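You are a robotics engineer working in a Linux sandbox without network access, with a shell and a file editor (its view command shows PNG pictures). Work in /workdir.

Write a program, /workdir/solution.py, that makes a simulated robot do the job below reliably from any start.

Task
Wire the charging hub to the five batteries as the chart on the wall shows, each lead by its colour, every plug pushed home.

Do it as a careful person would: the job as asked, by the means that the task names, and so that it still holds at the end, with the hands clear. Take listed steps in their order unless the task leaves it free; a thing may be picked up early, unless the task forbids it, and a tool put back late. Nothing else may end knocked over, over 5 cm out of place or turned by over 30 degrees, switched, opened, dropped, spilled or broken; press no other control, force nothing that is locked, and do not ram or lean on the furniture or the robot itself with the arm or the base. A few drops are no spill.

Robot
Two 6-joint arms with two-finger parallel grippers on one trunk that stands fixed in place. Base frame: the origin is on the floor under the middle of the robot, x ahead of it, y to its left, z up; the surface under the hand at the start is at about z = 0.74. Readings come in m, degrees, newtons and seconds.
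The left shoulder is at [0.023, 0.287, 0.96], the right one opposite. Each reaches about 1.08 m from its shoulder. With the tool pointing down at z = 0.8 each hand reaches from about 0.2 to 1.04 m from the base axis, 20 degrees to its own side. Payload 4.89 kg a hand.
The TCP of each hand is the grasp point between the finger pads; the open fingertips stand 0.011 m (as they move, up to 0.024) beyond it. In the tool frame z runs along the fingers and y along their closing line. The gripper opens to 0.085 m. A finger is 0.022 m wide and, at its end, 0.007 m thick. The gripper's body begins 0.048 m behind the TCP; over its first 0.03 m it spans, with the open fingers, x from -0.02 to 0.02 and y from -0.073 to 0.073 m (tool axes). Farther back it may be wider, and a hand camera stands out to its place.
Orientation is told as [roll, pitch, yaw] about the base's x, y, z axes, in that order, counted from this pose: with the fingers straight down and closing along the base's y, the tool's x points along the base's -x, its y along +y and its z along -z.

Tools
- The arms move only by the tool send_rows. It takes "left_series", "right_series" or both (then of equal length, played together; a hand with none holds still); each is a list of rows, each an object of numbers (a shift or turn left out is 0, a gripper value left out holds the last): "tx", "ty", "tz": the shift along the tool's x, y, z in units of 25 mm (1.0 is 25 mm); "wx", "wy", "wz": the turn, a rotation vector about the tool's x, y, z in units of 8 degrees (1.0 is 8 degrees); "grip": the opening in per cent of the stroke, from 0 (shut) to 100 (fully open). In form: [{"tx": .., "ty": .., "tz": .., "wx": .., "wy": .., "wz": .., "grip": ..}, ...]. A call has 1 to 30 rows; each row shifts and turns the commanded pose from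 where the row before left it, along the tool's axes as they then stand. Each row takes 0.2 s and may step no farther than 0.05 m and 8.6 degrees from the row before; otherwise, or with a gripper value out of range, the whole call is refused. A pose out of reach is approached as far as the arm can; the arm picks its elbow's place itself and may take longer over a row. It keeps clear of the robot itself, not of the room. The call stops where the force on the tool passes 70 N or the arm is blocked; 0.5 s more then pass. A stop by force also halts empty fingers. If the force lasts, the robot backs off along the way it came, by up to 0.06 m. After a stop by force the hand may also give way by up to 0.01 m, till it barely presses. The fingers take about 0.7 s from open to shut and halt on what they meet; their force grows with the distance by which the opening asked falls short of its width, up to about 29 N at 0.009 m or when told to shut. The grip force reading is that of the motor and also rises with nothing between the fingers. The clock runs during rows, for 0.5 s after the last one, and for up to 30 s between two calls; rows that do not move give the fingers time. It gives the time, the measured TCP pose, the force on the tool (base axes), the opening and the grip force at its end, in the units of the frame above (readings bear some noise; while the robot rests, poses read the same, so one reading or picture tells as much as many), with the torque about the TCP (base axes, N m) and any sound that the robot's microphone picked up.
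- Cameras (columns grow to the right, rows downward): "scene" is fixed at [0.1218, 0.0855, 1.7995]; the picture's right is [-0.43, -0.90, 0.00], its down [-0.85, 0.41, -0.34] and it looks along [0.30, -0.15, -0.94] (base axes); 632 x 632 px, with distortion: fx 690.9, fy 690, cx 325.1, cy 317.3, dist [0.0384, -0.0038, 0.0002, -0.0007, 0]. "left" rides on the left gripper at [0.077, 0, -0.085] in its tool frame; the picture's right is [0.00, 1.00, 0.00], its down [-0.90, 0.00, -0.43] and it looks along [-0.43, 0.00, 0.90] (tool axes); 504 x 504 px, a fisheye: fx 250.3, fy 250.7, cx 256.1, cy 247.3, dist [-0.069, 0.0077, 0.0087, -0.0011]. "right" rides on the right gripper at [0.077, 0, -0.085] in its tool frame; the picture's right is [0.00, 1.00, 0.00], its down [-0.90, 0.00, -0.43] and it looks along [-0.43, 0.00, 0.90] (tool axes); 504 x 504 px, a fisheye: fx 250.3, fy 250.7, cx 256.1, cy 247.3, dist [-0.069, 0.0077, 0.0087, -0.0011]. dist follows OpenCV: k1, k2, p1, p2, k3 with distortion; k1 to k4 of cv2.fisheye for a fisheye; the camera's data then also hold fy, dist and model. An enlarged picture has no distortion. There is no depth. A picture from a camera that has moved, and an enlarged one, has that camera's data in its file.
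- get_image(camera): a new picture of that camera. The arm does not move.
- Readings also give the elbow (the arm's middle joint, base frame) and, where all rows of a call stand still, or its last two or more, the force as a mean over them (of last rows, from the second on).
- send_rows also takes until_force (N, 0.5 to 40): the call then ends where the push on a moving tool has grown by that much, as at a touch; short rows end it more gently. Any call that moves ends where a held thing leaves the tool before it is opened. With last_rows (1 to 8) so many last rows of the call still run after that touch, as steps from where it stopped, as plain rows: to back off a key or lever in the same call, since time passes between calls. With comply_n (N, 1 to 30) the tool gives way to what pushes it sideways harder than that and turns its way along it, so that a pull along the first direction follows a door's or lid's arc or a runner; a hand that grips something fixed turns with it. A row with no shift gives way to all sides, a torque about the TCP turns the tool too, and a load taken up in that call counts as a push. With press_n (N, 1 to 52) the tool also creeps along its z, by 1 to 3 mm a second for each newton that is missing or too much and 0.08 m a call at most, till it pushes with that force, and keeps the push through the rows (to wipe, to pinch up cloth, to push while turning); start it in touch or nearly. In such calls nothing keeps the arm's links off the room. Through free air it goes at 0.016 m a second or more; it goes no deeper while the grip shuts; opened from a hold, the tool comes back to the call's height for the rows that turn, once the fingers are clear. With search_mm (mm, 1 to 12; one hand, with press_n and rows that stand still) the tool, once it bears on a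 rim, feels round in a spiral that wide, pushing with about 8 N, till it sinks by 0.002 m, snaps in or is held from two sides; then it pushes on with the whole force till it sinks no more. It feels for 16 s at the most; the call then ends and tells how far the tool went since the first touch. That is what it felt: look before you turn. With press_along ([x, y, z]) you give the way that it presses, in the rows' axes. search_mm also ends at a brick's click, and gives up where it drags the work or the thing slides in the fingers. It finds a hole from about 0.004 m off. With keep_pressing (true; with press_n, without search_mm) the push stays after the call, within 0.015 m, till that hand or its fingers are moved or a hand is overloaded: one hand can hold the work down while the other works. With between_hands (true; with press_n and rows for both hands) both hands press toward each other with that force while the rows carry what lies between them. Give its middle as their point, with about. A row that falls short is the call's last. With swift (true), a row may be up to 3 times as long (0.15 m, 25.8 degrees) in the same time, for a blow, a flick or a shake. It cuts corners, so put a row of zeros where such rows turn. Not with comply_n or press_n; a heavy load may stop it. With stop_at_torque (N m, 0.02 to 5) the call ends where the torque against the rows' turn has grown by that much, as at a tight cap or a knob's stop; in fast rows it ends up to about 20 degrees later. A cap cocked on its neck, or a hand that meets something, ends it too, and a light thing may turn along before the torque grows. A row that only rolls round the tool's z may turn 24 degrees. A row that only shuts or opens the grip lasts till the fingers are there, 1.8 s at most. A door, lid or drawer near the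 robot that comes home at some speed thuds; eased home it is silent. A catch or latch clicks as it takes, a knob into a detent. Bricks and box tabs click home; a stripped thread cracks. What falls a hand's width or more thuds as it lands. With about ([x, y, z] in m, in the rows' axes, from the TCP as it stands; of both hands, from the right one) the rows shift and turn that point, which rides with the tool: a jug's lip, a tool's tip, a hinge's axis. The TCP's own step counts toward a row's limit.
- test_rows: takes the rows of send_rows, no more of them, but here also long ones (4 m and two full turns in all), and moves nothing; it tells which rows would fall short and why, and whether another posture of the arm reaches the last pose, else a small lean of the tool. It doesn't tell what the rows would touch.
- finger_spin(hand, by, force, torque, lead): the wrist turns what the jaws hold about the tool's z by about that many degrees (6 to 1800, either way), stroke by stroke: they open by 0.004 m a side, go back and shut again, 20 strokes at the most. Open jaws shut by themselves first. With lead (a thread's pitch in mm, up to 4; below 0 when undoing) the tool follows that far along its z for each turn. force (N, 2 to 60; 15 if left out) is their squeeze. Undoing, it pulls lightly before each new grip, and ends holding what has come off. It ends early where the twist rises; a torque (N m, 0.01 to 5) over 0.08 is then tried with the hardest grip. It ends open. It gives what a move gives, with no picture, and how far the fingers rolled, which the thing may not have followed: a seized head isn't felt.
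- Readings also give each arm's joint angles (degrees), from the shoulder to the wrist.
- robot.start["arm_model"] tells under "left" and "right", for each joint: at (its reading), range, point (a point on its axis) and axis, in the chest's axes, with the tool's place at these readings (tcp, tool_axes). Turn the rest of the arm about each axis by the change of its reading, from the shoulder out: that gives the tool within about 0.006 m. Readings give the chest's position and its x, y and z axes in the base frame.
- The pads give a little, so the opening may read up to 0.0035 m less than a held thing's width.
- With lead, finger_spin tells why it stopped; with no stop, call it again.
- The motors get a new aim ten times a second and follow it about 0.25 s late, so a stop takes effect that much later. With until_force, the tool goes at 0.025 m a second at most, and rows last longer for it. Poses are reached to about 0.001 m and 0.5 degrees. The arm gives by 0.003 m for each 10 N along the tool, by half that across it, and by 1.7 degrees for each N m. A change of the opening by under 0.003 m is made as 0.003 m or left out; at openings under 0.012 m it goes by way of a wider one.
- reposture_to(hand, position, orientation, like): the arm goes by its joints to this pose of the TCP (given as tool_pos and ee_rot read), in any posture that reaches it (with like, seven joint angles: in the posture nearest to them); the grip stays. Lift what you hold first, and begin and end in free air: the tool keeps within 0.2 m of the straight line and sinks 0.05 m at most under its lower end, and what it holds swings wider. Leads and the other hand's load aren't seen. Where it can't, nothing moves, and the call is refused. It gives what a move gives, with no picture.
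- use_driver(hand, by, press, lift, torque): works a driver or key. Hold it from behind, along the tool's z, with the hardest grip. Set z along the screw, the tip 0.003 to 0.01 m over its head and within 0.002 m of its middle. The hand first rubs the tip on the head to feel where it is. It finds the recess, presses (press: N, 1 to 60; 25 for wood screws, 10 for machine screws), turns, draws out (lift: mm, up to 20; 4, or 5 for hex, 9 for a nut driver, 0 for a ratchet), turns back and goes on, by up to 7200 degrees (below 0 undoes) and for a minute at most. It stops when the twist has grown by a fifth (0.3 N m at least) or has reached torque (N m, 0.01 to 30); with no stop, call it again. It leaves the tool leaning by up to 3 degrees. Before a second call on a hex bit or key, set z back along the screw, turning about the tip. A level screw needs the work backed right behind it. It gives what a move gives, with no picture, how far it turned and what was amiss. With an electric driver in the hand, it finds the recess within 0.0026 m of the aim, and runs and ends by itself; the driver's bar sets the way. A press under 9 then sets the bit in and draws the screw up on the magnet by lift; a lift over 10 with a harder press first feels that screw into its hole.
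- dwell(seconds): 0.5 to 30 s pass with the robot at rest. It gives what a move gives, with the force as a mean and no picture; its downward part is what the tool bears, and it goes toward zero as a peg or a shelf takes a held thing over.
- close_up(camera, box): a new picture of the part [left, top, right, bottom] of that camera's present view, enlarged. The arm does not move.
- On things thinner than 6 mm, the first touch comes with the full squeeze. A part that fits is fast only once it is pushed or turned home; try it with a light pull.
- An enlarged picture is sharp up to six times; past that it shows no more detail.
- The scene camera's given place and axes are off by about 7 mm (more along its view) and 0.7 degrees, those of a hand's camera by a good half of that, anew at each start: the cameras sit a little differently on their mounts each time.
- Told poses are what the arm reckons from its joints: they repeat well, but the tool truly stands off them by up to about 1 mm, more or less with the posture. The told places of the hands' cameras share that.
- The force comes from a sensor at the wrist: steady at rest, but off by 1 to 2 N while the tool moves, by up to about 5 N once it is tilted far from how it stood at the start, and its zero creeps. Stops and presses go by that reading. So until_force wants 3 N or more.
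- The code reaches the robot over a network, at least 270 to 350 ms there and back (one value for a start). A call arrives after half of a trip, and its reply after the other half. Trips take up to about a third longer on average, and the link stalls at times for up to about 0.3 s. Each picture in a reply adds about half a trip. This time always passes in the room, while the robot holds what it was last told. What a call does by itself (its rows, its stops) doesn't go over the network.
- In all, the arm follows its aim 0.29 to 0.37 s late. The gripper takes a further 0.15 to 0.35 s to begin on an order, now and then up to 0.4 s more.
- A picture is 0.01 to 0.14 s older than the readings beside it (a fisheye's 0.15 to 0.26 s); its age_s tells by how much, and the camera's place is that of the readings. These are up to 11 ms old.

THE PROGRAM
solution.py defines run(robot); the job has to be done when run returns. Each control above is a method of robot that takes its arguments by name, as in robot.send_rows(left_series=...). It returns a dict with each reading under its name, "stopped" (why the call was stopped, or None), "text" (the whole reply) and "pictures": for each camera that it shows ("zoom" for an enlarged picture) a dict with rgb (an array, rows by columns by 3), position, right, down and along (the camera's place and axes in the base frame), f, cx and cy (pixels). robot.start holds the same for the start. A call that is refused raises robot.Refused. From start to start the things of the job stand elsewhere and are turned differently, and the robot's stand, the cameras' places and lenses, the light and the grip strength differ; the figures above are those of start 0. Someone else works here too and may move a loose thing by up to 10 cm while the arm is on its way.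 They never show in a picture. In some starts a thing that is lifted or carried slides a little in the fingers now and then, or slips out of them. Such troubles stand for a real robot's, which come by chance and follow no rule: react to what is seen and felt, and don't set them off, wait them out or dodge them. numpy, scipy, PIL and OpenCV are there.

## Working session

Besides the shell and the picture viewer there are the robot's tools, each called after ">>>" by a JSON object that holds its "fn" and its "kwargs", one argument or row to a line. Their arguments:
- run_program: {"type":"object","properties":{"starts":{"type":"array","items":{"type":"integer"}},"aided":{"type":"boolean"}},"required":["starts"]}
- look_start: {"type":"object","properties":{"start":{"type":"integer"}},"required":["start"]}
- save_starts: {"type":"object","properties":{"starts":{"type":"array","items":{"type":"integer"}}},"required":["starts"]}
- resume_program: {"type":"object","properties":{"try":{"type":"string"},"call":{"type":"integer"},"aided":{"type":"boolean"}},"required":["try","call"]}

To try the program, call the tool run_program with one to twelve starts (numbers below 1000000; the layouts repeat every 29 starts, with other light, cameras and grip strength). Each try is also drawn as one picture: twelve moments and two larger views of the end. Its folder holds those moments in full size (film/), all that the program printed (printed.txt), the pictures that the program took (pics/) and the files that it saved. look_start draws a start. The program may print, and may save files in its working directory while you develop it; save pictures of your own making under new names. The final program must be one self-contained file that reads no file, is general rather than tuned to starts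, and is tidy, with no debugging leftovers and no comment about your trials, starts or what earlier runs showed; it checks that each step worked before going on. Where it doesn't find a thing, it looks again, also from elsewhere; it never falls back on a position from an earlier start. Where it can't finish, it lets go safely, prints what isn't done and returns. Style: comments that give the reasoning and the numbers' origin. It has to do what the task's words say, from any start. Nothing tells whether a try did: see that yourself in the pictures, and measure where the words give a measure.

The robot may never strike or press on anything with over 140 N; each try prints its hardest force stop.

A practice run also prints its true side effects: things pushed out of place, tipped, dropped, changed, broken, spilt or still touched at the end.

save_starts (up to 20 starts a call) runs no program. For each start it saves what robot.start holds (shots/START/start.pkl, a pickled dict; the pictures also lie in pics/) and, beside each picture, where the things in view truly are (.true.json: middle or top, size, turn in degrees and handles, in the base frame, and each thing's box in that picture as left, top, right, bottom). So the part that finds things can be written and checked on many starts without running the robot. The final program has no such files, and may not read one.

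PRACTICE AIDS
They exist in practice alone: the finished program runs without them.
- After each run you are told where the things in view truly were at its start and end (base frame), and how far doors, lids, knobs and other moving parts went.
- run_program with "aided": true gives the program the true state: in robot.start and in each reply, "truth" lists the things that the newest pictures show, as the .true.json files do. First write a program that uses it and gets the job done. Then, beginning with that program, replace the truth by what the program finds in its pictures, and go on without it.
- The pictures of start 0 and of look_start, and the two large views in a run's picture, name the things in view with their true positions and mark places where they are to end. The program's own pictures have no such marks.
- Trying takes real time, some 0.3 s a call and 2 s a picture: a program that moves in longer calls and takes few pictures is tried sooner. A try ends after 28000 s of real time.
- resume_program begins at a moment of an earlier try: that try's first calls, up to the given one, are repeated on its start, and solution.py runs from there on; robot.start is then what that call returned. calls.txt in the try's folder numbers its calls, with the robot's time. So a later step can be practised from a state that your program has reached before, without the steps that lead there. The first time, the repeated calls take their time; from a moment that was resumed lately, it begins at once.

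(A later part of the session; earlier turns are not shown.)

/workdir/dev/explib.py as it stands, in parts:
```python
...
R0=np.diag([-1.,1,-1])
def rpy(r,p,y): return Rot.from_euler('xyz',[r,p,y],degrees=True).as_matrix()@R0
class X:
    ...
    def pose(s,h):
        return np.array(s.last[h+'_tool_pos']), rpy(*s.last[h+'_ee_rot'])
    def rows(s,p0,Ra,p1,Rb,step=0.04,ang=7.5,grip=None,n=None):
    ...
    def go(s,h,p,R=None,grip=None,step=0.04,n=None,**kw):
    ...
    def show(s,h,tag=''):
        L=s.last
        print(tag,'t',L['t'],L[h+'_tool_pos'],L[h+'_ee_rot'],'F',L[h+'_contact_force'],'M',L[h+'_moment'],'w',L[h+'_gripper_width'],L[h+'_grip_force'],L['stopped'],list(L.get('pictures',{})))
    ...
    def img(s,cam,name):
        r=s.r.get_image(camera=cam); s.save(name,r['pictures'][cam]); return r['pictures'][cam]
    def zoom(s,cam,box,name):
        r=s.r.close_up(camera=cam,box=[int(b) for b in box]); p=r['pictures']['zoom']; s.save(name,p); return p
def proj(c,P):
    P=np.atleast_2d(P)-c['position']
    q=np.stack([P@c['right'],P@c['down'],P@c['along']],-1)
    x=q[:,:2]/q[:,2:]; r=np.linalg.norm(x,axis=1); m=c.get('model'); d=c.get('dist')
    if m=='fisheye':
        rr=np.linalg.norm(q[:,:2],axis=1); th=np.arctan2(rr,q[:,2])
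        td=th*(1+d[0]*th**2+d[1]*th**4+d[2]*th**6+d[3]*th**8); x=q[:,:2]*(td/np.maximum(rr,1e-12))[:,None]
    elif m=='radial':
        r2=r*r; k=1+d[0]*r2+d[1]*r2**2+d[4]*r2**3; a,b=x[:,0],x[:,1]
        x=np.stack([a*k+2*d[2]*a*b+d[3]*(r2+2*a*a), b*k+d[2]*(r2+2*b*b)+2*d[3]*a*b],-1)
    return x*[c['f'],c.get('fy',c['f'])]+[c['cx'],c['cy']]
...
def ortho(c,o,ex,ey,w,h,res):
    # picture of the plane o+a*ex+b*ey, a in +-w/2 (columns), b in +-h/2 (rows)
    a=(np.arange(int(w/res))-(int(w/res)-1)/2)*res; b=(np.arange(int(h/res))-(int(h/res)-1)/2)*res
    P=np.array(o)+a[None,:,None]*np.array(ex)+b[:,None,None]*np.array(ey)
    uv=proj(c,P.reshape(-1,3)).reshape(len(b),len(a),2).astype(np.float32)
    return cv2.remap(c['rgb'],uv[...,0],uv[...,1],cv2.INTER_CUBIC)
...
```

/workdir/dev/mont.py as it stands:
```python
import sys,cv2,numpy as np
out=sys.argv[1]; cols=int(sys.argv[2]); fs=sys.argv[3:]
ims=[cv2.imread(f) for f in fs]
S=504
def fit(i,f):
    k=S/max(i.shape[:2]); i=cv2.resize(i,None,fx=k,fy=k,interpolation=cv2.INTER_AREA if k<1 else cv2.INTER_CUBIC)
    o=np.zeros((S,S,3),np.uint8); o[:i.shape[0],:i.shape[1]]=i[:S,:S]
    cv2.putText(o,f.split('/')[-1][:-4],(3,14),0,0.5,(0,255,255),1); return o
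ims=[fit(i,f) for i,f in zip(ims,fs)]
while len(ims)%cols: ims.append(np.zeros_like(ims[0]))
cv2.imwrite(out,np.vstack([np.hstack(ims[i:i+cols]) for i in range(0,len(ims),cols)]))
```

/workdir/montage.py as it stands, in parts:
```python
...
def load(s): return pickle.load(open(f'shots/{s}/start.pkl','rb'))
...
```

```bash
cd /workdir; head -48 runs/004_start0/printed.txt | cut -c1-170; cd runs/004_start0; python3 ../../dev/mont.py ../../v/a.png 4 f100a.png f100b.png f60a.png f35.png f20.png f0.png left0.png left0z.png right0.png right0z.png left6.png right8.png
```

```text
go [0.4 0.3 0.9] real 1.7 t 2.4 [0.3999, 0.2997, 0.8996] [-0.2, -0.1, 0.0] F [-0.5, -0.3, 0.2] M [0.06, -0.08, 0.02] w 0.0853 0.1 None []
dwell t 3.8 [0.4001, 0.2995, 0.8997] [0.0, 0.0, 0.0] F [-0.4, -0.1, 0.2] M [0.04, -0.07, 0.02] w 0.0853 0.0 None []
dwell t 5.6 [0.4001, 0.2995, 0.8997] [0.0, 0.0, 0.0] F [-0.5, -0.3, 0.4] M [0.07, -0.07, 0.01] w 0.0853 0.1 None []
zero t 6.9 [0.4001, 0.2995, 0.8997] [0.0, 0.0, 0.0] F [-0.5, -0.4, 0.2] M [0.06, -0.07, 0.02] w 0.0853 0.0 None []
zero t 8.3 [0.4001, 0.2995, 0.8997] [0.0, 0.0, 0.0] F [-0.4, -0.3, 0.6] M [0.06, -0.06, 0.02] w 0.0853 0.1 None []
tz 0.0003 t 9.4 [0.4001, 0.2995, 0.8997] [0.0, 0.0, 0.0] F [-0.4, -0.4, 0.5] M [0.07, -0.07, 0.02] w 0.0853 0.3 None []
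dwell t 10.7 [0.4001, 0.2995, 0.8997] [0.0, 0.0, 0.0] F [-0.3, -0.1, 0.2] M [0.03, -0.05, 0.02] w 0.0853 0.0 None []
tz 0.0003 t 11.8 [0.4003, 0.2996, 0.899] [0.0, 0.0, 0.0] F [-0.8, -0.5, 0.0] M [0.08, -0.1, 0.01] w 0.0853 0.0 None []
dwell t 13.1 [0.4003, 0.2996, 0.899] [0.0, 0.0, 0.0] F [-0.9, -0.8, 0.0] M [0.11, -0.13, 0.01] w 0.0853 0.0 None []
tz 0.001 t 14.2 [0.4003, 0.2996, 0.899] [0.0, 0.0, 0.0] F [-0.9, -0.5, 0.2] M [0.08, -0.13, 0.02] w 0.0853 0.1 None []
dwell t 15.6 [0.4003, 0.2996, 0.899] [0.0, 0.0, 0.0] F [-0.7, -0.7, 0.0] M [0.12, -0.09, 0.01] w 0.0853 0.1 None []
tz -0.001 t 16.7 [0.4003, 0.2996, 0.899] [0.0, 0.0, 0.0] F [-0.7, -0.5, 0.1] M [0.07, -0.1, 0.02] w 0.0853 0.1 None []
dwell t 18.0 [0.4003, 0.2996, 0.899] [0.0, 0.0, 0.0] F [-0.8, -0.7, 0.1] M [0.1, -0.11, 0.01] w 0.0853 0.1 None []
tz -0.0005 t 19.2 [0.4, 0.2992, 0.8999] [0.0, 0.0, 0.0] F [-0.6, -0.4, 0.1] M [0.06, -0.08, 0.01] w 0.0853 0.0 None []
dwell t 20.5 [0.4, 0.2992, 0.8999] [0.0, 0.0, 0.0] F [-0.4, -0.2, 0.0] M [0.03, -0.06, 0.0] w 0.0853 0.0 None []
go [0.4  0.48 0.83] real 1.2 t 22.5 [0.3999, 0.4802, 0.8299] [-0.3, 0.0, 0.0] F [-1.2, -0.7, 0.1] M [0.08, -0.18, 0.01] w 0.0853 0.0 None []
dwell t 23.8 [0.4002, 0.4807, 0.8294] [0.0, 0.0, 0.0] F [-0.9, -0.4, -0.1] M [0.05, -0.13, 0.02] w 0.0853 0.0 None []
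grip 100 t 24.9 [0.4002, 0.4807, 0.8294] [0.0, 0.0, 0.0] F [-1.1, -0.2, 0.0] M [0.01, -0.16, 0.01] w 0.0853 0.0 None []
dwell t 26.7 [0.4002, 0.4807, 0.8294] [0.0, 0.0, 0.0] F [-1.1, -0.5, -0.1] M [0.06, -0.17, 0.01] w 0.0853 0.0 None []
go [0.4  0.48 0.76] real 1.1 t 29.2 [0.3998, 0.4797, 0.7603] [-0.1, 0.0, 0.0] F [-0.4, -0.1, -0.4] M [0.01, -0.05, 0.0] w 0.0853 0.1 None []
go [0.4   0.48  0.745] real 1.4 t 31.5 [0.3998, 0.4798, 0.7507] [-0.1, 0.0, 0.0] F [0.1, -0.6, 0.6] M [0.06, 0.02, 0.02] w 0.0853 0.1 stopped in row 7 (left hand): the fo
dwell t 32.9 [0.3998, 0.4798, 0.7507] [-0.1, 0.0, 0.0] F [0.4, -0.5, 0.6] M [0.05, 0.03, 0.02] w 0.0853 0.0 None []
go [0.4  0.48 0.83] real 1.5 t 34.2 [0.4001, 0.4801, 0.8298] [0.0, -0.2, 0.0] F [0.2, -0.2, -0.7] M [0.03, 0.04, -0.01] w 0.0853 0.0 None []
grip 60 t 35.9 [0.4, 0.4799, 0.8298] [0.0, 0.0, 0.0] F [0.0, 0.0, -0.4] M [-0.01, 0.0, -0.01] w 0.0513 0.0 None []
dwell t 37.7 [0.4, 0.4799, 0.8299] [0.0, 0.0, 0.0] F [-0.1, -0.3, -0.2] M [0.04, -0.01, -0.01] w 0.0513 0.1 None []
grip 35 t 40.5 [0.4, 0.4799, 0.8299] [0.0, 0.0, 0.0] F [-0.3, -0.2, -0.3] M [0.03, -0.05, -0.01] w 0.0292 0.1 None []
dwell t 42.3 [0.4, 0.4799, 0.8299] [0.0, 0.0, 0.0] F [-0.1, -0.2, 0.0] M [0.01, -0.01, -0.01] w 0.0292 0.1 None []
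go [0.4   0.48  0.772] real 1.1 t 44.1 [0.4001, 0.48, 0.7721] [-0.1, 0.0, 0.0] F [-0.2, -0.5, -0.1] M [0.07, -0.03, 0.02] w 0.0292 0.0 None []
go [0.4   0.48  0.745] real 2.0 t 46.3 [0.3999, 0.4799, 0.7634] [0.0, 0.0, 0.0] F [-0.1, -1.0, 0.5] M [0.14, -0.02, 0.02] w 0.0292 0.0 stopped in row 7 (left hand): the f
dwell t 47.6 [0.3999, 0.4799, 0.7634] [0.0, 0.0, 0.0] F [-0.3, -0.9, 0.8] M [0.12, -0.03, 0.02] w 0.0292 0.1 None []
go [0.4  0.48 0.83] real 0.9 t 48.9 [0.3997, 0.4794, 0.8301] [0.0, -0.1, 0.1] F [-0.2, -0.3, -0.6] M [0.03, -0.02, -0.02] w 0.0292 0.0 None []
grip 20 t 50.6 [0.3998, 0.4792, 0.8304] [0.0, 0.0, 0.0] F [-0.1, -0.3, -0.7] M [0.02, -0.01, 0.0] w 0.0173 0.0 None []
dwell t 52.4 [0.3998, 0.4792, 0.8303] [0.0, 0.0, 0.0] F [0.0, -0.4, -0.6] M [0.03, 0.0, 0.01] w 0.0173 0.0 None []
go [0.4   0.48  0.772] real 0.9 t 54.3 [0.4007, 0.4807, 0.7718] [-0.1, 0.0, 0.0] F [-0.7, -0.3, -0.2] M [0.02, -0.1, 0.01] w 0.0173 0.0 None []
go [0.4   0.48  0.745] real 1.4 t 56.4 [0.4006, 0.4805, 0.7641] [0.0, 0.0, 0.0] F [-0.5, -0.5, 0.2] M [0.08, -0.08, 0.01] w 0.0173 0.1 stopped in row 6 (left hand): the f
dwell t 57.7 [0.4006, 0.4805, 0.7641] [0.0, 0.0, 0.0] F [0.0, -0.3, 0.2] M [0.05, -0.01, 0.01] w 0.0173 0.1 None []
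go [0.4  0.48 0.83] real 0.9 t 59.0 [0.3994, 0.48, 0.83] [0.0, -0.1, 0.1] F [-0.4, 0.1, 0.1] M [-0.02, -0.07, 0.0] w 0.0173 0.1 None []
grip 0 t 60.6 [0.3996, 0.4801, 0.83] [0.0, 0.0, 0.1] F [-0.5, -0.2, 0.1] M [0.01, -0.07, 0.0] w 0.0 21.2 None []
dwell t 62.4 [0.3996, 0.4801, 0.83] [0.0, 0.0, 0.1] F [-0.3, -0.2, 0.2] M [0.01, -0.06, -0.01] w 0.0 20.9 None []
go [0.4   0.48  0.772] real 1.5 t 64.2 [0.4001, 0.4805, 0.772] [0.3, 0.0, 0.0] F [-0.7, 0.0, 0.2] M [-0.01, -0.11, 0.0] w 0.0 20.9 None []
go [0.4   0.48  0.745] real 1.4 t 66.3 [0.4002, 0.4804, 0.7638] [0.3, 0.0, 0.1] F [-0.1, 0.2, 0.8] M [-0.03, -0.03, 0.01] w 0.0 21.3 stopped in row 6 (left hand): the for
dwell t 67.6 [0.4002, 0.4804, 0.7638] [0.3, 0.0, 0.1] F [-0.4, 0.0, 0.6] M [-0.02, -0.06, 0.01] w 0.0 21.4 None []
go [0.4  0.48 0.83] real 1.9 t 68.9 [0.3999, 0.4798, 0.8296] [0.0, -0.1, 0.1] F [-0.7, -0.1, -0.6] M [0.0, -0.1, -0.01] w 0.0 21.3 None []
go [0.4347 0.091  0.824 ] real 2.4 t 74.0 [0.433, 0.0908, 0.8247] [0.2, -0.1, -0.4] F [-0.6, -0.3, -0.1] M [0.02, -0.08, 0.01] w 0.0848 0.1 None []
dwell t 75.4 [0.4327, 0.0907, 0.8249] [-0.1, -0.1, -0.4] F [-0.7, 0.1, 0.0] M [-0.03, -0.1, 0.0] w 0.0848 0.2 None []
go [0.4347 0.141  0.824 ] real 1.6 t 78.2 [0.4345, 0.1414, 0.8241] [-0.2, -0.2, 0.1] F [-0.7, -1.1, 0.0] M [0.16, -0.11, -0.01] w 0.0848 0.1 None []
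dwell t 79.5 [0.4344, 0.1411, 0.824] [-0.1, -0.1, 0.1] F [-0.5, -0.8, 0.2] M [0.11, -0.09, 0.0] w 0.0848 0.1 None []
go [0.4347 0.041  0.824 ] real 1.4 t 81.5 [0.4346, 0.0407, 0.8237] [0.1, -0.1, 0.1] F [-0.9, -0.2, 0.0] M [0.01, -0.14, -0.01] w 0.0848 0.0 None []
```

View /workdir/v/a.png

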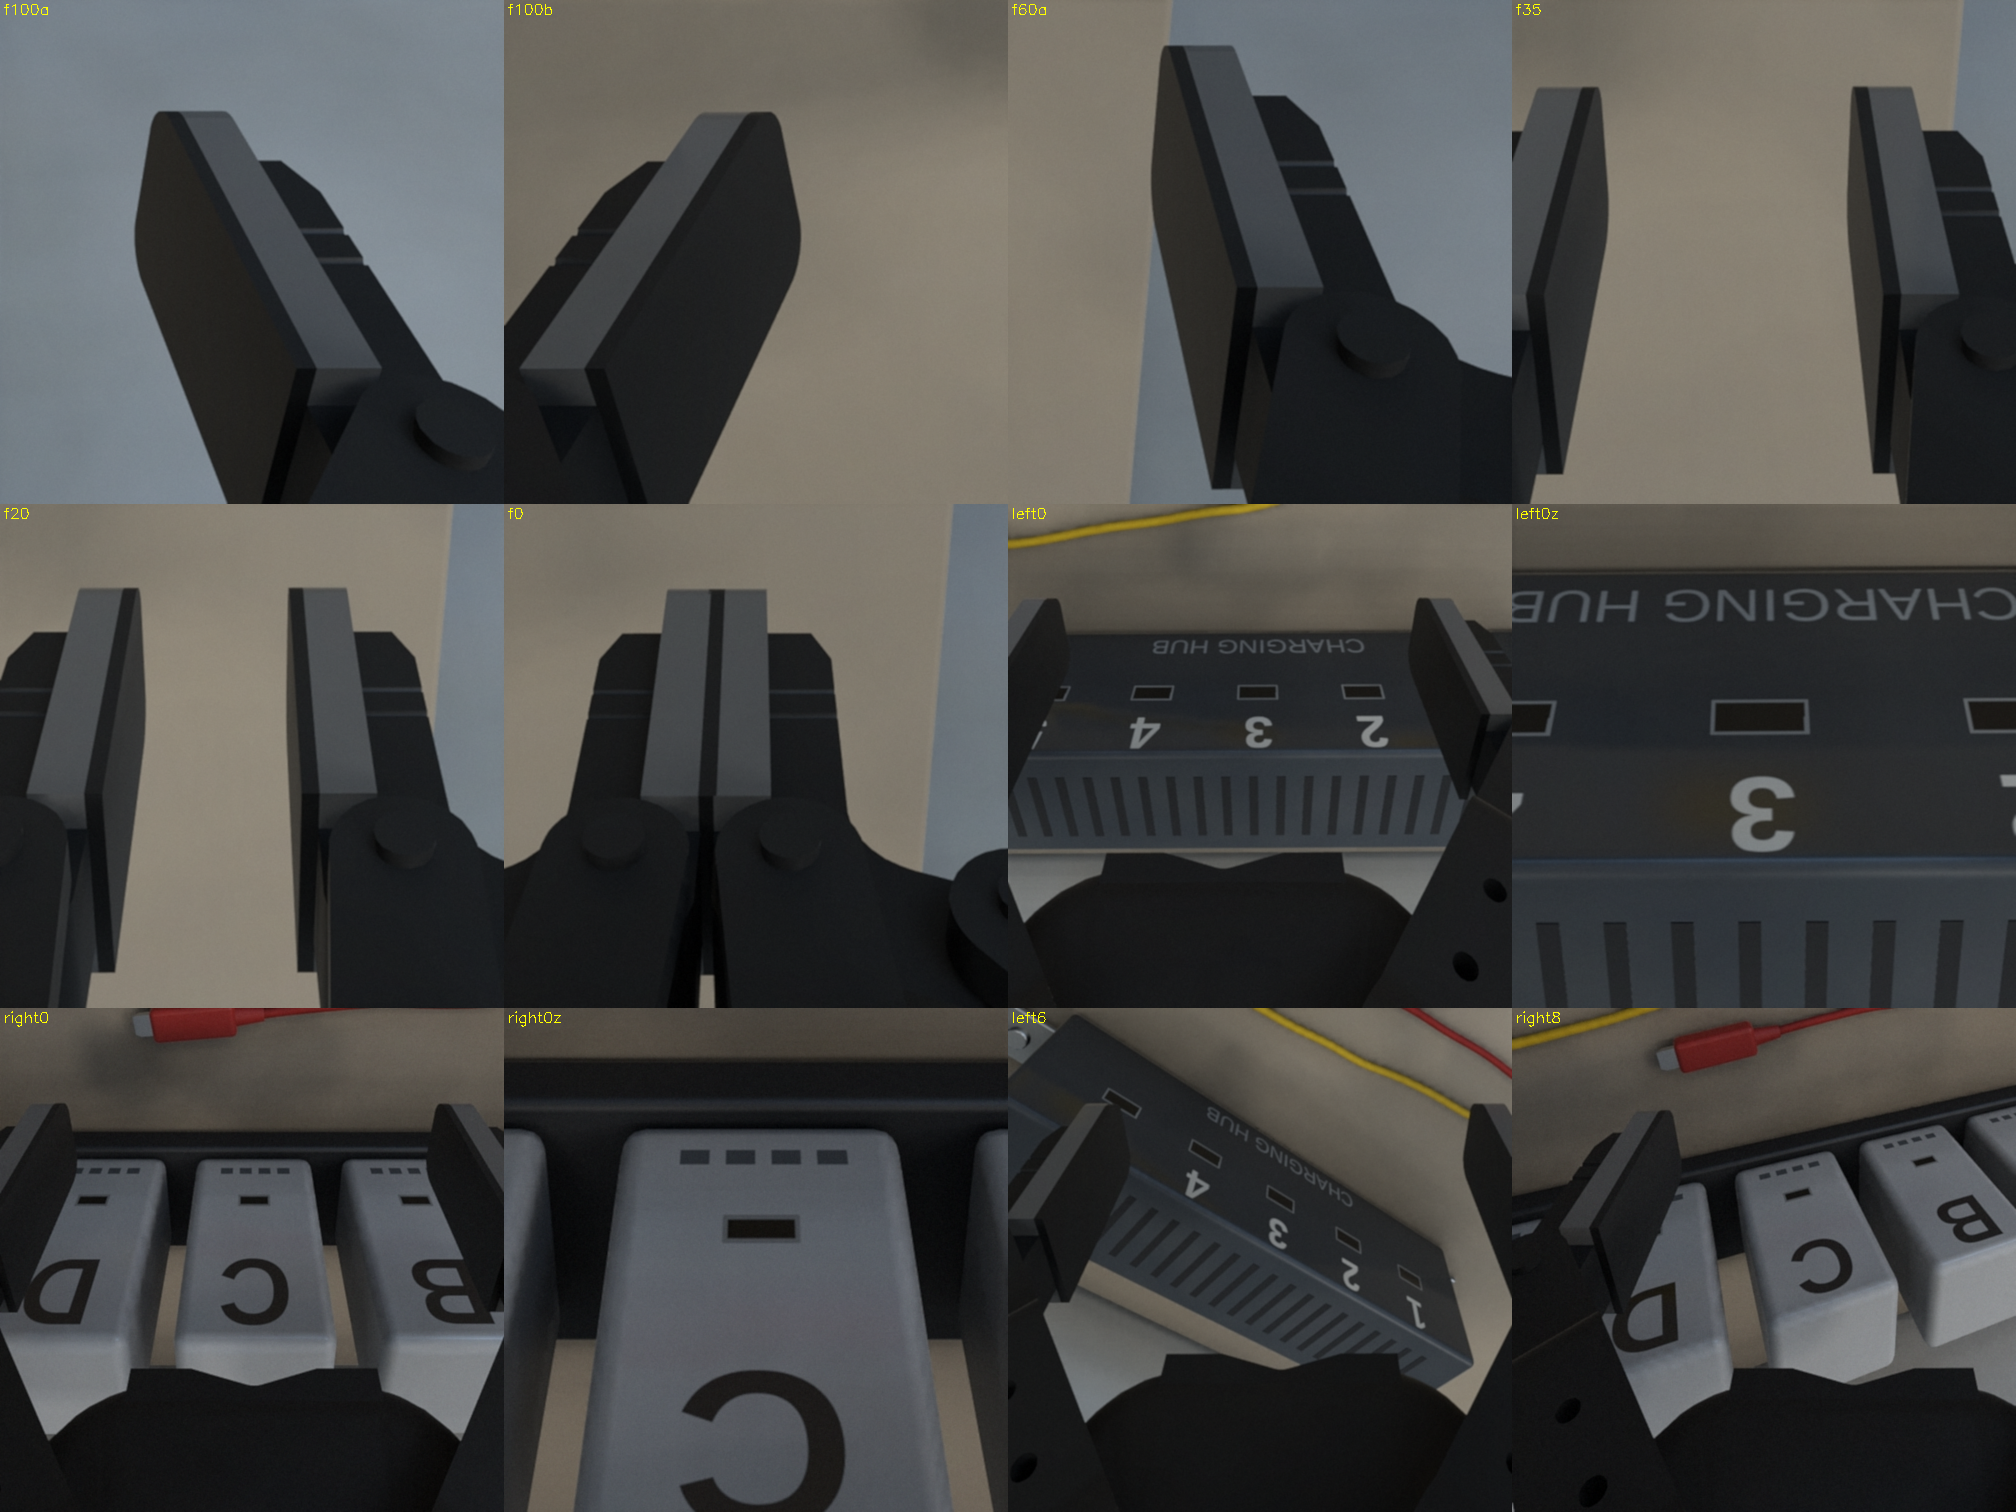

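```bash
cd /workdir; cat > /tmp/ba.py <<'E'
import sys; sys.path.insert(0,'/workdir/dev')
from explib import *
from scipy.optimize import least_squares
D='/workdir/runs/004_start0/'
res=0.0001
def tmpl(h):
    W,H=(0.020,0.012) if h=='left' else (0.017,0.011)
    a=(np.arange(int(W/res))-(int(W/res)-1)/2)*res; b=(np.arange(int(H/res))-(int(H/res)-1)/2)*res
    A,B=np.meshgrid(abs(a),abs(b))
    if h=='left': t=np.where((A<.0072)&(B<.0034),np.where((A<.0065)&(B<.0027),25,100),45)
    else: t=np.where((A<.0056)&(B<.0027),np.where((A<.0049)&(B<.002),15,75),110)
    return cv2.GaussianBlur(t.astype(np.float32),(0,0),2.5)
def find(c,P,h):
    im=ortho(c,P,[0,-1,0],[0,0,-1],0.036,0.03,res).astype(np.float32).mean(2)
    T=tmpl(h); m=cv2.matchTemplate(im,T,cv2.TM_CCOEFF_NORMED); j,i=np.unravel_index(m.argmax(),m.shape)
    if not(0<j<m.shape[0]-1 and 0<i<m.shape[1]-1): return None,0,im
    sub=lambda a,b,c_:0.5*(a-c_)/(a-2*b+c_)
    di=i+sub(*m[j,i-1:i+2])-(m.shape[1]-1)/2; dj=j+sub(*m[j-1:j+2,i])-(m.shape[0]-1)/2
    return proj(c,P+np.array([0,-di*res,-dj*res]))[0],m.max(),im
for h,P0,pitch in (('left',np.array([0.4947,0.091,0.774]),0.038),('right',np.array([0.495,-0.216,0.772]),0.056)):
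    obs=[]
    for i in range(10):
        d=pickle.load(open(D+f'{h}{i}.pkl','rb')); c=d['pic']; st=d['state']
        p=np.array(st[h+'_tool_pos']); R=rpy(*st[h+'_ee_rot'])
        print(i,p,st[h+'_ee_rot'],'cam in tool',R.T@(c['position']-p),R.T@c['along'])
        for k in range(5):
            uv,s,_=find(c,P0+[0,(2-k)*pitch,0],h)
            if s>0.85 and 30<uv[0]<474 and 20<uv[1]<484: obs.append((i,k,uv,c,s))
    def cam(c,e):
        A=np.array([c['right'],c['down'],c['along']]); c=dict(c); c['position']=c['position']+A.T@e[:3]
        c['right'],c['down'],c['along']=Rot.from_rotvec(e[3:6]).as_matrix().T@A; return c
    for sel,name in ((range(10),'all'),(range(5),'transl')):
        O=[o for o in obs if o[0] in sel]
        def f(v):
            r=[ (proj(cam(c,v[:6]),v[6+3*k:9+3*k])[0]-uv)/c['f']*np.linalg.norm(v[6+3*k:9+3*k]-c['position'])*1000 for i,k,uv,c,s in O]
            return np.concatenate(r+[v[:3]/0.004*0.1,v[3:6]/0.007*0.1])
        v0=np.concatenate([np.zeros(6)]+[P0+[0,(2-k)*pitch,0] for k in range(5)])
        s=least_squares(f,v0,x_scale=0.001)
        print(h,name,len(O),'t mm',s.x[:3]*1000,'rot',np.degrees(s.x[3:6]),'rms mm',np.sqrt(np.mean(s.fun[:-6]**2)))
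        print(s.x[6:].reshape(5,3))
        if name=='all':
            r=s.fun[:-6].reshape(-1,2)
            for i in sel: print(i,[(o[1],round(float(o[4]),2),np.round(q,2).tolist()) for o,q in zip(O,r) if o[0]==i])
E
python3 /tmp/ba.py
```

```text
0 [0.4327 0.0907 0.8249] [-0.1, -0.1, -0.4] cam in tool [ 0.0769  0.0006 -0.0855] [-0.4301  0.0002  0.9028]
1 [0.4344 0.1411 0.824 ] [-0.1, -0.1, 0.1] cam in tool [ 0.077   0.0005 -0.0851] [-0.43    0.0006  0.9029]
2 [0.4347 0.0408 0.8238] [0.2, 0.3, 0.1] cam in tool [ 0.0769  0.0006 -0.0854] [-0.4292  0.0005  0.9032]
3 [0.3751 0.0907 0.804 ] [0.0, -0.1, 0.1] cam in tool [ 0.0769  0.0006 -0.0855] [-0.4301  0.0005  0.9028]
4 [0.4346 0.0915 0.874 ] [0.0, -0.1, 0.1] cam in tool [ 0.0771  0.0005 -0.0852] [-0.4299  0.0002  0.9029]
5 [0.4244 0.0906 0.8137] [-0.2, -24.9, -0.1] cam in tool [ 0.0768  0.0004 -0.0855] [-0.4298 -0.0012  0.903 ]
6 [0.4252 0.051  0.844 ] [0.2, -0.1, 39.9] cam in tool [ 0.0767  0.0004 -0.0855] [-0.4293  0.0012  0.9032]
7 [0.4247 0.1309 0.8441] [-0.2, -0.3, -39.6] cam in tool [ 0.0774  0.0002 -0.0854] [-0.4293  0.0003  0.9032]
8 [0.4242 0.0915 0.8437] [20.4, 0.0, -0.3] cam in tool [ 0.0768  0.0007 -0.0854] [-0.4301 -0.0008  0.9028]
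9 [0.4253 0.0907 0.8441] [-20.0, -0.1, -0.2] cam in tool [ 0.0768  0.     -0.0857] [-0.4292  0.0015  0.9032]
left all 32 t mm [ 4.7497  0.158  -5.4939] rot [ 0.0161  0.0233 -0.0529] rms mm 0.11269850696870354
[[0.4916 0.1713 0.7764]
 [0.4917 0.1335 0.7764]
 [0.4918 0.0956 0.7764]
 [0.4917 0.0576 0.7766]
 [0.4918 0.0197 0.7765]]
0 [(1, 0.95, [-0.21, -0.1]), (2, 0.95, [-0.2, -0.05]), (3, 0.95, [-0.25, -0.07])]
1 [(1, 0.93, [-0.12, 0.18]), (2, 0.93, [-0.12, 0.17]), (4, 0.92, [-0.05, 0.13])]
2 [(0, 0.92, [0.02, 0.1]), (2, 0.89, [0.01, 0.05]), (3, 0.92, [-0.06, 0.07])]
3 [(4, 0.91, [-0.03, -0.08])]
4 [(1, 0.9, [-0.06, 0.11]), (2, 0.9, [-0.07, 0.12]), (3, 0.9, [-0.1, 0.13]), (4, 0.89, [-0.04, 0.09])]
5 [(1, 0.97, [0.29, -0.14]), (2, 0.97, [0.29, -0.13]), (3, 0.96, [0.3, -0.06])]
6 [(0, 0.86, [-0.01, -0.03]), (1, 0.9, [0.01, 0.04]), (2, 0.92, [0.01, 0.03]), (3, 0.94, [0.03, 0.05]), (4, 0.88, [0.07, 0.02])]
7 [(1, 0.86, [-0.02, 0.01]), (2, 0.86, [0.01, 0.03]), (3, 0.85, [0.0, 0.08])]
8 [(0, 0.91, [-0.02, -0.09]), (1, 0.92, [0.08, -0.09]), (2, 0.93, [0.08, -0.12]), (3, 0.94, [0.1, -0.13])]
9 [(2, 0.93, [0.0, -0.12]), (3, 0.92, [-0.02, -0.09]), (4, 0.91, [0.11, -0.12])]
left transl 14 t mm [-2.4144 -0.1836 -1.1618] rot [-0.0287  0.1842 -0.1671] rms mm 0.05500255405173817
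[[ 5.4918  4.8284 -4.329 ]
 [ 0.4931  0.1271  0.7727]
 [ 0.4935  0.0892  0.7723]
 [ 0.4937  0.0512  0.7724]
 [ 0.4936  0.0134  0.7726]]
0 [ 0.4352 -0.216   0.8222] [0.0, 0.0, 0.0] cam in tool [ 0.076  -0.0003 -0.0838] [-0.4299  0.0003  0.9029]
1 [ 0.4349 -0.1661  0.8225] [0.0, 0.0, 0.0] cam in tool [ 0.076  -0.0003 -0.084 ] [-0.4297  0.0001  0.9029]
2 [ 0.4347 -0.2659  0.8216] [0.0, 0.0, 0.0] cam in tool [ 0.076  -0.0004 -0.0842] [-0.4299  0.0001  0.903 ]
3 [ 0.3751 -0.216   0.8019] [0.0, 0.0, 0.0] cam in tool [ 0.0763 -0.0005 -0.0841] [-0.4296  0.0004  0.9031]
4 [ 0.4353 -0.2162  0.8722] [0.0, 0.0, 0.0] cam in tool [ 0.0759 -0.0004 -0.0839] [-0.4299  0.0003  0.9028]
5 [ 0.4247 -0.2158  0.8123] [0.0, -25.0, -0.1] cam in tool [ 0.0765 -0.0004 -0.0835] [-0.4303  0.0004  0.9026]
6 [ 0.4254 -0.2558  0.8416] [-0.1, -0.2, 40.0] cam in tool [ 0.0763 -0.0009 -0.0842] [-0.4299  0.001   0.9029]
7 [ 0.4244 -0.1761  0.8417] [0.1, 0.0, -39.7] cam in tool [ 0.0761  0.0004 -0.0836] [-0.4299 -0.0008  0.9028]
8 [ 0.4248 -0.2161  0.842 ] [19.9, 0.2, -0.3] cam in tool [ 0.076  -0.0006 -0.0839] [-0.4304  0.0005  0.9027]
9 [ 0.4251 -0.2159  0.8428] [-19.8, -0.1, 0.3] cam in tool [ 0.0762 -0.0001 -0.0838] [-0.4297 -0.0004  0.9029]
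right all 29 t mm [-0.8214  0.3965 -3.07  ] rot [-0.2015  0.4768 -0.1963] rms mm 0.13255553768288814
[[ 0.4912 -0.1035  0.7765]
 [ 0.4918 -0.159   0.7758]
 [ 0.4921 -0.2149  0.7754]
 [ 0.4922 -0.2709  0.7753]
 [ 0.4931 -0.3279  0.7745]]
0 [(1, 0.95, [0.43, 0.13]), (2, 0.98, [-0.11, 0.06]), (3, 0.98, [-0.12, 0.08])]
1 [(1, 0.98, [0.0, -0.19]), (2, 0.98, [0.2, -0.25]), (4, 0.98, [0.08, -0.11])]
2 [(0, 0.98, [0.03, 0.04]), (2, 0.98, [-0.01, -0.07]), (3, 0.98, [0.14, -0.08])]
3 [(1, 0.98, [0.01, 0.03]), (2, 0.94, [0.18, 0.16]), (3, 0.99, [0.35, -0.07])]
4 [(1, 0.98, [-0.04, 0.04]), (2, 0.98, [-0.08, 0.04]), (3, 0.98, [-0.07, 0.05])]
5 [(2, 0.98, [-0.01, 0.15]), (3, 0.95, [-0.3, 0.08])]
6 [(0, 0.98, [-0.02, -0.06]), (1, 0.98, [-0.23, -0.11]), (2, 0.98, [-0.19, -0.08]), (3, 0.98, [-0.12, 0.01])]
7 [(1, 0.98, [-0.14, 0.18]), (2, 0.98, [-0.1, 0.04]), (3, 0.98, [-0.09, -0.04]), (4, 0.98, [-0.03, 0.17])]
8 [(1, 0.98, [-0.01, -0.12]), (2, 0.98, [-0.02, -0.14])]
9 [(2, 0.98, [0.03, 0.06]), (3, 0.98, [0.08, 0.03])]
right transl 15 t mm [ 0.2112 -1.4748 -3.4505] rot [-0.228   0.3605 -0.1937] rms mm 0.1284945103806971
[[ 2.8699  2.8059 -1.5838]
 [ 0.4902 -0.1584  0.7752]
 [ 0.4903 -0.2143  0.7751]
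 [ 0.4902 -0.2703  0.7751]
 [ 2.6311 -2.8791 -1.3563]]
```

```bash
cd /workdir; cat >> dev/explib.py <<'E'
def zoomat(x,h,P,half,name):
    p,R=x.pose(h); c=dict(position=p+R@[0.077,0,-0.085],right=R@[0,1,0],down=R@[-0.9028,0,-0.43],along=R@[-0.43,0,0.9028],f=250.3,fy=250.7,cx=256.1,cy=247.3,dist=[-0.069, 0.0077, 0.0087, -0.0011],model='fisheye')
    u=proj(c,P)[0]; u=np.clip(u,half,504-half)
    return x.zoom(h,[u[0]-half,u[1]-half,u[0]+half,u[1]+half],name)
def dw(x,h,t=0.5):
    x.last=x.r.dwell(seconds=t); x.show(h,'dwell')
def grip(x,h,g):
    x.last=x.r.send_rows(**{h+'_series':[dict(grip=g)]}); x.show(h,f'grip {g}')
E
cat > dev/e3.py <<'E'
def run(robot):
    x=X(robot); h='left'
    x.go('right',[0.40,-0.40,0.95],rpy(0,0,0))
    x.go(h,[0.40,0.20,0.90],rpy(0,0,0))
    rng=np.random.default_rng(0); cum=np.zeros(3); p0=x.pose(h)[0]
    for m in [0.3,0.3,0.3,0.3,0.6,0.6,0.6,1,1,1,2,2,2,5,5,5,5]:
        d=rng.normal(size=3); d*=m/1000/np.linalg.norm(d); cum+=d; t=R0.T@d/0.025
        x.last=robot.send_rows(left_series=[dict(tx=t[0],ty=t[1],tz=t[2]),dict(tx=0.)])
        print('step',d*1000,'cum',cum*1000,'err',(x.pose(h)[0]-p0-cum)*1000)
    a=np.radians(96); u=np.array([np.cos(a),np.sin(a),0]); g=np.array([0.346,0.122,0.765])-0.0035*u
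    x.go(h,g+[0,0,0.04],rpy(0,0,96),grip=36); dw(x,h)
    zoomat(x,h,[0.346,0.122,0.744],50,'pre')
    x.go(h,g,rpy(0,0,96)); zoomat(x,h,[0.346,0.122,0.744],42,'down')
    grip(x,h,0); zoomat(x,h,[0.346,0.122,0.744],42,'gripped')
    x.go(h,g+[0,0,0.06],rpy(0,0,96))
    p,R=x.pose(h); zoomat(x,h,p+R@[-0.008,0,0.02],42,'lifted')
    port=np.array([0.4917,0.0576,0.7765]); t0=port+[-0.028,0,0.0205]
    x.go(h,t0+[-0.03,0,0.02],rpy(0,0,0))
    x.go(h,t0+[-0.008,0,0.0],rpy(0,0,0)); dw(x,h)
    p,R=x.pose(h); zoomat(x,h,p+R@[-0.012,0,0.02],42,'standoff')
    x.img('scene','scene1')
    x.go('right',[0.42,-0.20,0.85],rpy(0,0,90))
    x.go('right',[0.44,-0.12,0.81],rpy(0,-40,90)); dw(x,'right')
    x.img('right','side0')
    zoomat(x,'right',port+[-0.02,0,0.005],42,'side1')
    for i,(dy,dz) in enumerate([(3,0),(2,0),(1,0),(0,3),(0,2),(0,-2),(0,-1),(0,0)]):
        o=np.array([0,dy,dz])/1000
        x.go(h,t0+o+[-0.006,0,0],rpy(0,0,0))
        x.go(h,t0+o+[0.010,0,0],rpy(0,0,0),step=0.001,until_force=4); dw(x,h)
        print('OFFSET',dy,dz,'at',(x.pose(h)[0]-t0)*1000,x.last['text'].split('\n')[0])
        p,R=x.pose(h); zoomat(x,h,p+R@[-0.012,0,0.02],42,f'touch{i}')
        if i==7: break
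        x.go(h,x.pose(h)[0]+[-0.012,0,0],rpy(0,0,0))
    zoomat(x,'right',port+[-0.02,0,0.005],42,'side2')
    for i in range(12):
        x.last=robot.send_rows(left_series=[dict(tx=-0.001/0.025),dict(tx=0.),dict(tx=0.)]); x.show(h,'push')
        print([l for l in x.last['text'].split('\n') if 'sound' in l or 'click' in l or 'hear' in l])
        if x.last['left_contact_force'][0]<-28: break
    print(x.last['text'])
    p,R=x.pose(h); zoomat(x,h,p+R@[-0.012,0,0.02],42,'home')
    zoomat(x,'right',port+[-0.02,0,0.005],42,'side3')
    grip(x,h,28)
    x.go(h,x.pose(h)[0]+[0,0,0.03],rpy(0,0,0))
    zoomat(x,h,port+[-0.01,0,0],42,'after')
    zoomat(x,'right',port+[-0.02,0,0.005],42,'side4')
E
cat dev/explib.py dev/e3.py > solution.py
```

```text
(no output)
```

>>> {"fn": "run_program", "kwargs": {
  "starts": [0]
}}

```text
start 0: the program ran to its end; ended at 133 s after 96 calls; force stops 1, the hardest at 70 N; side effects: none; picture: runs/005_start0/film.png
truly, at the start (base frame, m): red lead middle [0.41, 0.037, 0.742]; red wide plug middle [0.384, 0.31, 0.744], turned 6.0 degrees; red small plug middle [0.437, -0.235, 0.744], turned -174.0 degrees; blue lead middle [0.302, -0.145, 0.742]; blue wide plug middle [0.299, 0.129, 0.744], turned 0.0 degrees; blue small plug middle [0.302, -0.417, 0.744], turned -180.0 degrees; yellow lead middle [0.429, -0.079, 0.743]; yellow wide plug middle [0.415, 0.191, 0.744], turned 8.0 degrees; yellow small plug middle [0.426, -0.35, 0.744], turned -179.0 degrees; green lead middle [0.373, -0.151, 0.742]; green wide plug middle [0.346, 0.122, 0.744], turned 6.0 degrees; green small plug middle [0.401, -0.422, 0.744], turned -174.0 degrees; orange lead middle [0.312, 0.085, 0.743]; orange wide plug middle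 [0.326, 0.359, 0.744], turned -3.0 degrees; orange small plug middle [0.266, -0.181, 0.745], turned 157.0 degrees
truly, at the end (base frame, m): red lead middle [0.41, 0.037, 0.742]; red wide plug middle [0.384, 0.31, 0.744], turned 6.0 degrees; red small plug middle [0.437, -0.235, 0.744], turned -174.0 degrees; blue lead middle [0.302, -0.145, 0.742]; blue wide plug middle [0.299, 0.129, 0.744], turned 0.0 degrees; blue small plug middle [0.302, -0.417, 0.744], turned -180.0 degrees; yellow lead middle [0.429, -0.079, 0.743]; yellow wide plug middle [0.415, 0.191, 0.744], turned 8.0 degrees; yellow small plug middle [0.426, -0.35, 0.744], turned -179.0 degrees; green lead middle [0.386, -0.154, 0.749]; green wide plug middle [0.476, 0.057, 0.777], turned -90.0 degrees; green small plug middle [0.401, -0.423, 0.744], turned -175.0 degrees; orange lead middle [0.312, 0.085, 0.743]; orange wide plug middle [0.326, 0.359, 0.744], turned -3.0 degrees; orange small plug middle [0.266, -0.181, 0.745], turned 157.0 degrees
7, 0.0571, 0.7976] [0.0, 0.0, -0.1] F [-3.5, -0.4, 3.3] M [0.0, -0.13, -0.01] w 0.0167 28.1 None []
[]
push t 113.6 [0.4665, 0.0569, 0.7975] [0.0, 0.0, -0.1] F [-5.1, 0.4, 4.3] M [0.0, -0.11, 0.01] w 0.0167 28.9 None []
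[]
push t 115.2 [0.4668, 0.0568, 0.7976] [0.0, 0.1, -0.1] F [-6.4, 0.7, 4.8] M [-0.01, -0.09, 0.01] w 0.0167 29.2 None []
[]
push t 116.7 [0.4668, 0.0568, 0.7976] [0.1, 0.2, -0.1] F [-6.9, 0.8, 5.0] M [0.0, -0.04, 0.02] w 0.0167 28.9 None []
[]
push t 118.3 [0.4675, 0.0569, 0.798] [0.0, 0.3, -0.2] F [-9.3, -0.1, 5.3] M [-0.05, -0.04, -0.01] w 0.0167 28.6 None []
[]
push t 119.8 [0.4687, 0.0567, 0.7977] [0.1, 0.3, -0.1] F [-10.2, 0.9, 5.7] M [-0.02, -0.02, 0.03] w 0.0167 28.8 None []
[]
push t 121.3 [0.4692, 0.0567, 0.7977] [0.1, 0.4, -0.1] F [-12.3, 0.9, 6.2] M [-0.01, 0.0, 0.02] w 0.0167 28.6 None []
[]
push t 122.8 [0.4691, 0.0567, 0.7977] [0.1, 0.4, -0.1] F [-12.7, 0.9, 6.3] M [-0.01, 0.03, 0.03] w 0.0167 28.6 None []
[]
push t 124.4 [0.4695, 0.0567, 0.7977] [0.1, 0.5, -0.1] F [-14.9, 1.9, 7.0] M [0.06, 0.03, 0.06] w 0.0167 29.5 None []
[]
push t 125.9 [0.4702, 0.0569, 0.7977] [0.0, 0.6, -0.2] F [-16.1, -0.5, 6.6] M [0.02, 0.05, 0.01] w 0.0167 29.4 None []
[]
push t 127.4 [0.4734, 0.0568, 0.7975] [0.0, 0.3, -0.1] F [-9.7, 0.4, 4.1] M [-0.04, -0.06, 0.02] w 0.0167 28.7 None []
['heard: snap']
t: 127.4
left_tool_pos: [0.4734, 0.0568, 0.7975]
left_ee_rot: [0.0, 0.3, -0.1]
left_contact_force: [-9.7, 0.4, 4.1]
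left_mean force: [-10.07, 0.27, 4.32]
left_moment: [-0.04, -0.06, 0.02]
left_gripper_width: 0.0167
left_grip_force: 28.7
left_joint angles: [27.1, 25.9, 0.0, 114.6, 140.2, 89.9, 27.0]
left_elbow: [0.2221, 0.3291, 1.3419]
right_tool_pos: [0.4356, -0.126, 0.814]
right_ee_rot: [-0.4, -37.1, 89.5]
right_contact_force: [0.1, 0.5, -1.6]
right_mean force: [0.2, 0.35, -1.63]
right_moment: [0.09, 0.02, -0.03]
right_gripper_width: 0.0853
right_grip_force: 0.1
right_joint angles: [2.1, 17.7, 0.0, 139.9, 160.1, 53.0, -86.4]
right_elbow: [0.189, -0.4081, 1.3649]
left joints allow a turn about the tool's z of: [200.0, -140.0]
chest position: [-0.0003, 0.0002, 0.9599]
chest axes: [[1.0, 0.0, 0.0003], [0.0, 1.0, 0.0], [-0.0003, 0.0, 1.0]]
heard: snap
stops so far: 1, the hardest at 70 N
grip 28 t 130.3 [0.4733, 0.0568, 0.7976] [0.0, 0.3, -0.2] F [-1.1, 0.1, 0.1] M [-0.04, -0.17, 0.01] w 0.024 0.1 None []
go [0.4733 0.0568 0.8276] real 1.3 t 131.5 [0.4767, 0.0567, 0.827] [-0.2, -0.2, -0.2] F [-0.4, -0.3, -0.5] M [0.05, -0.06, -0.01] w 0.024 0.0 None []
```

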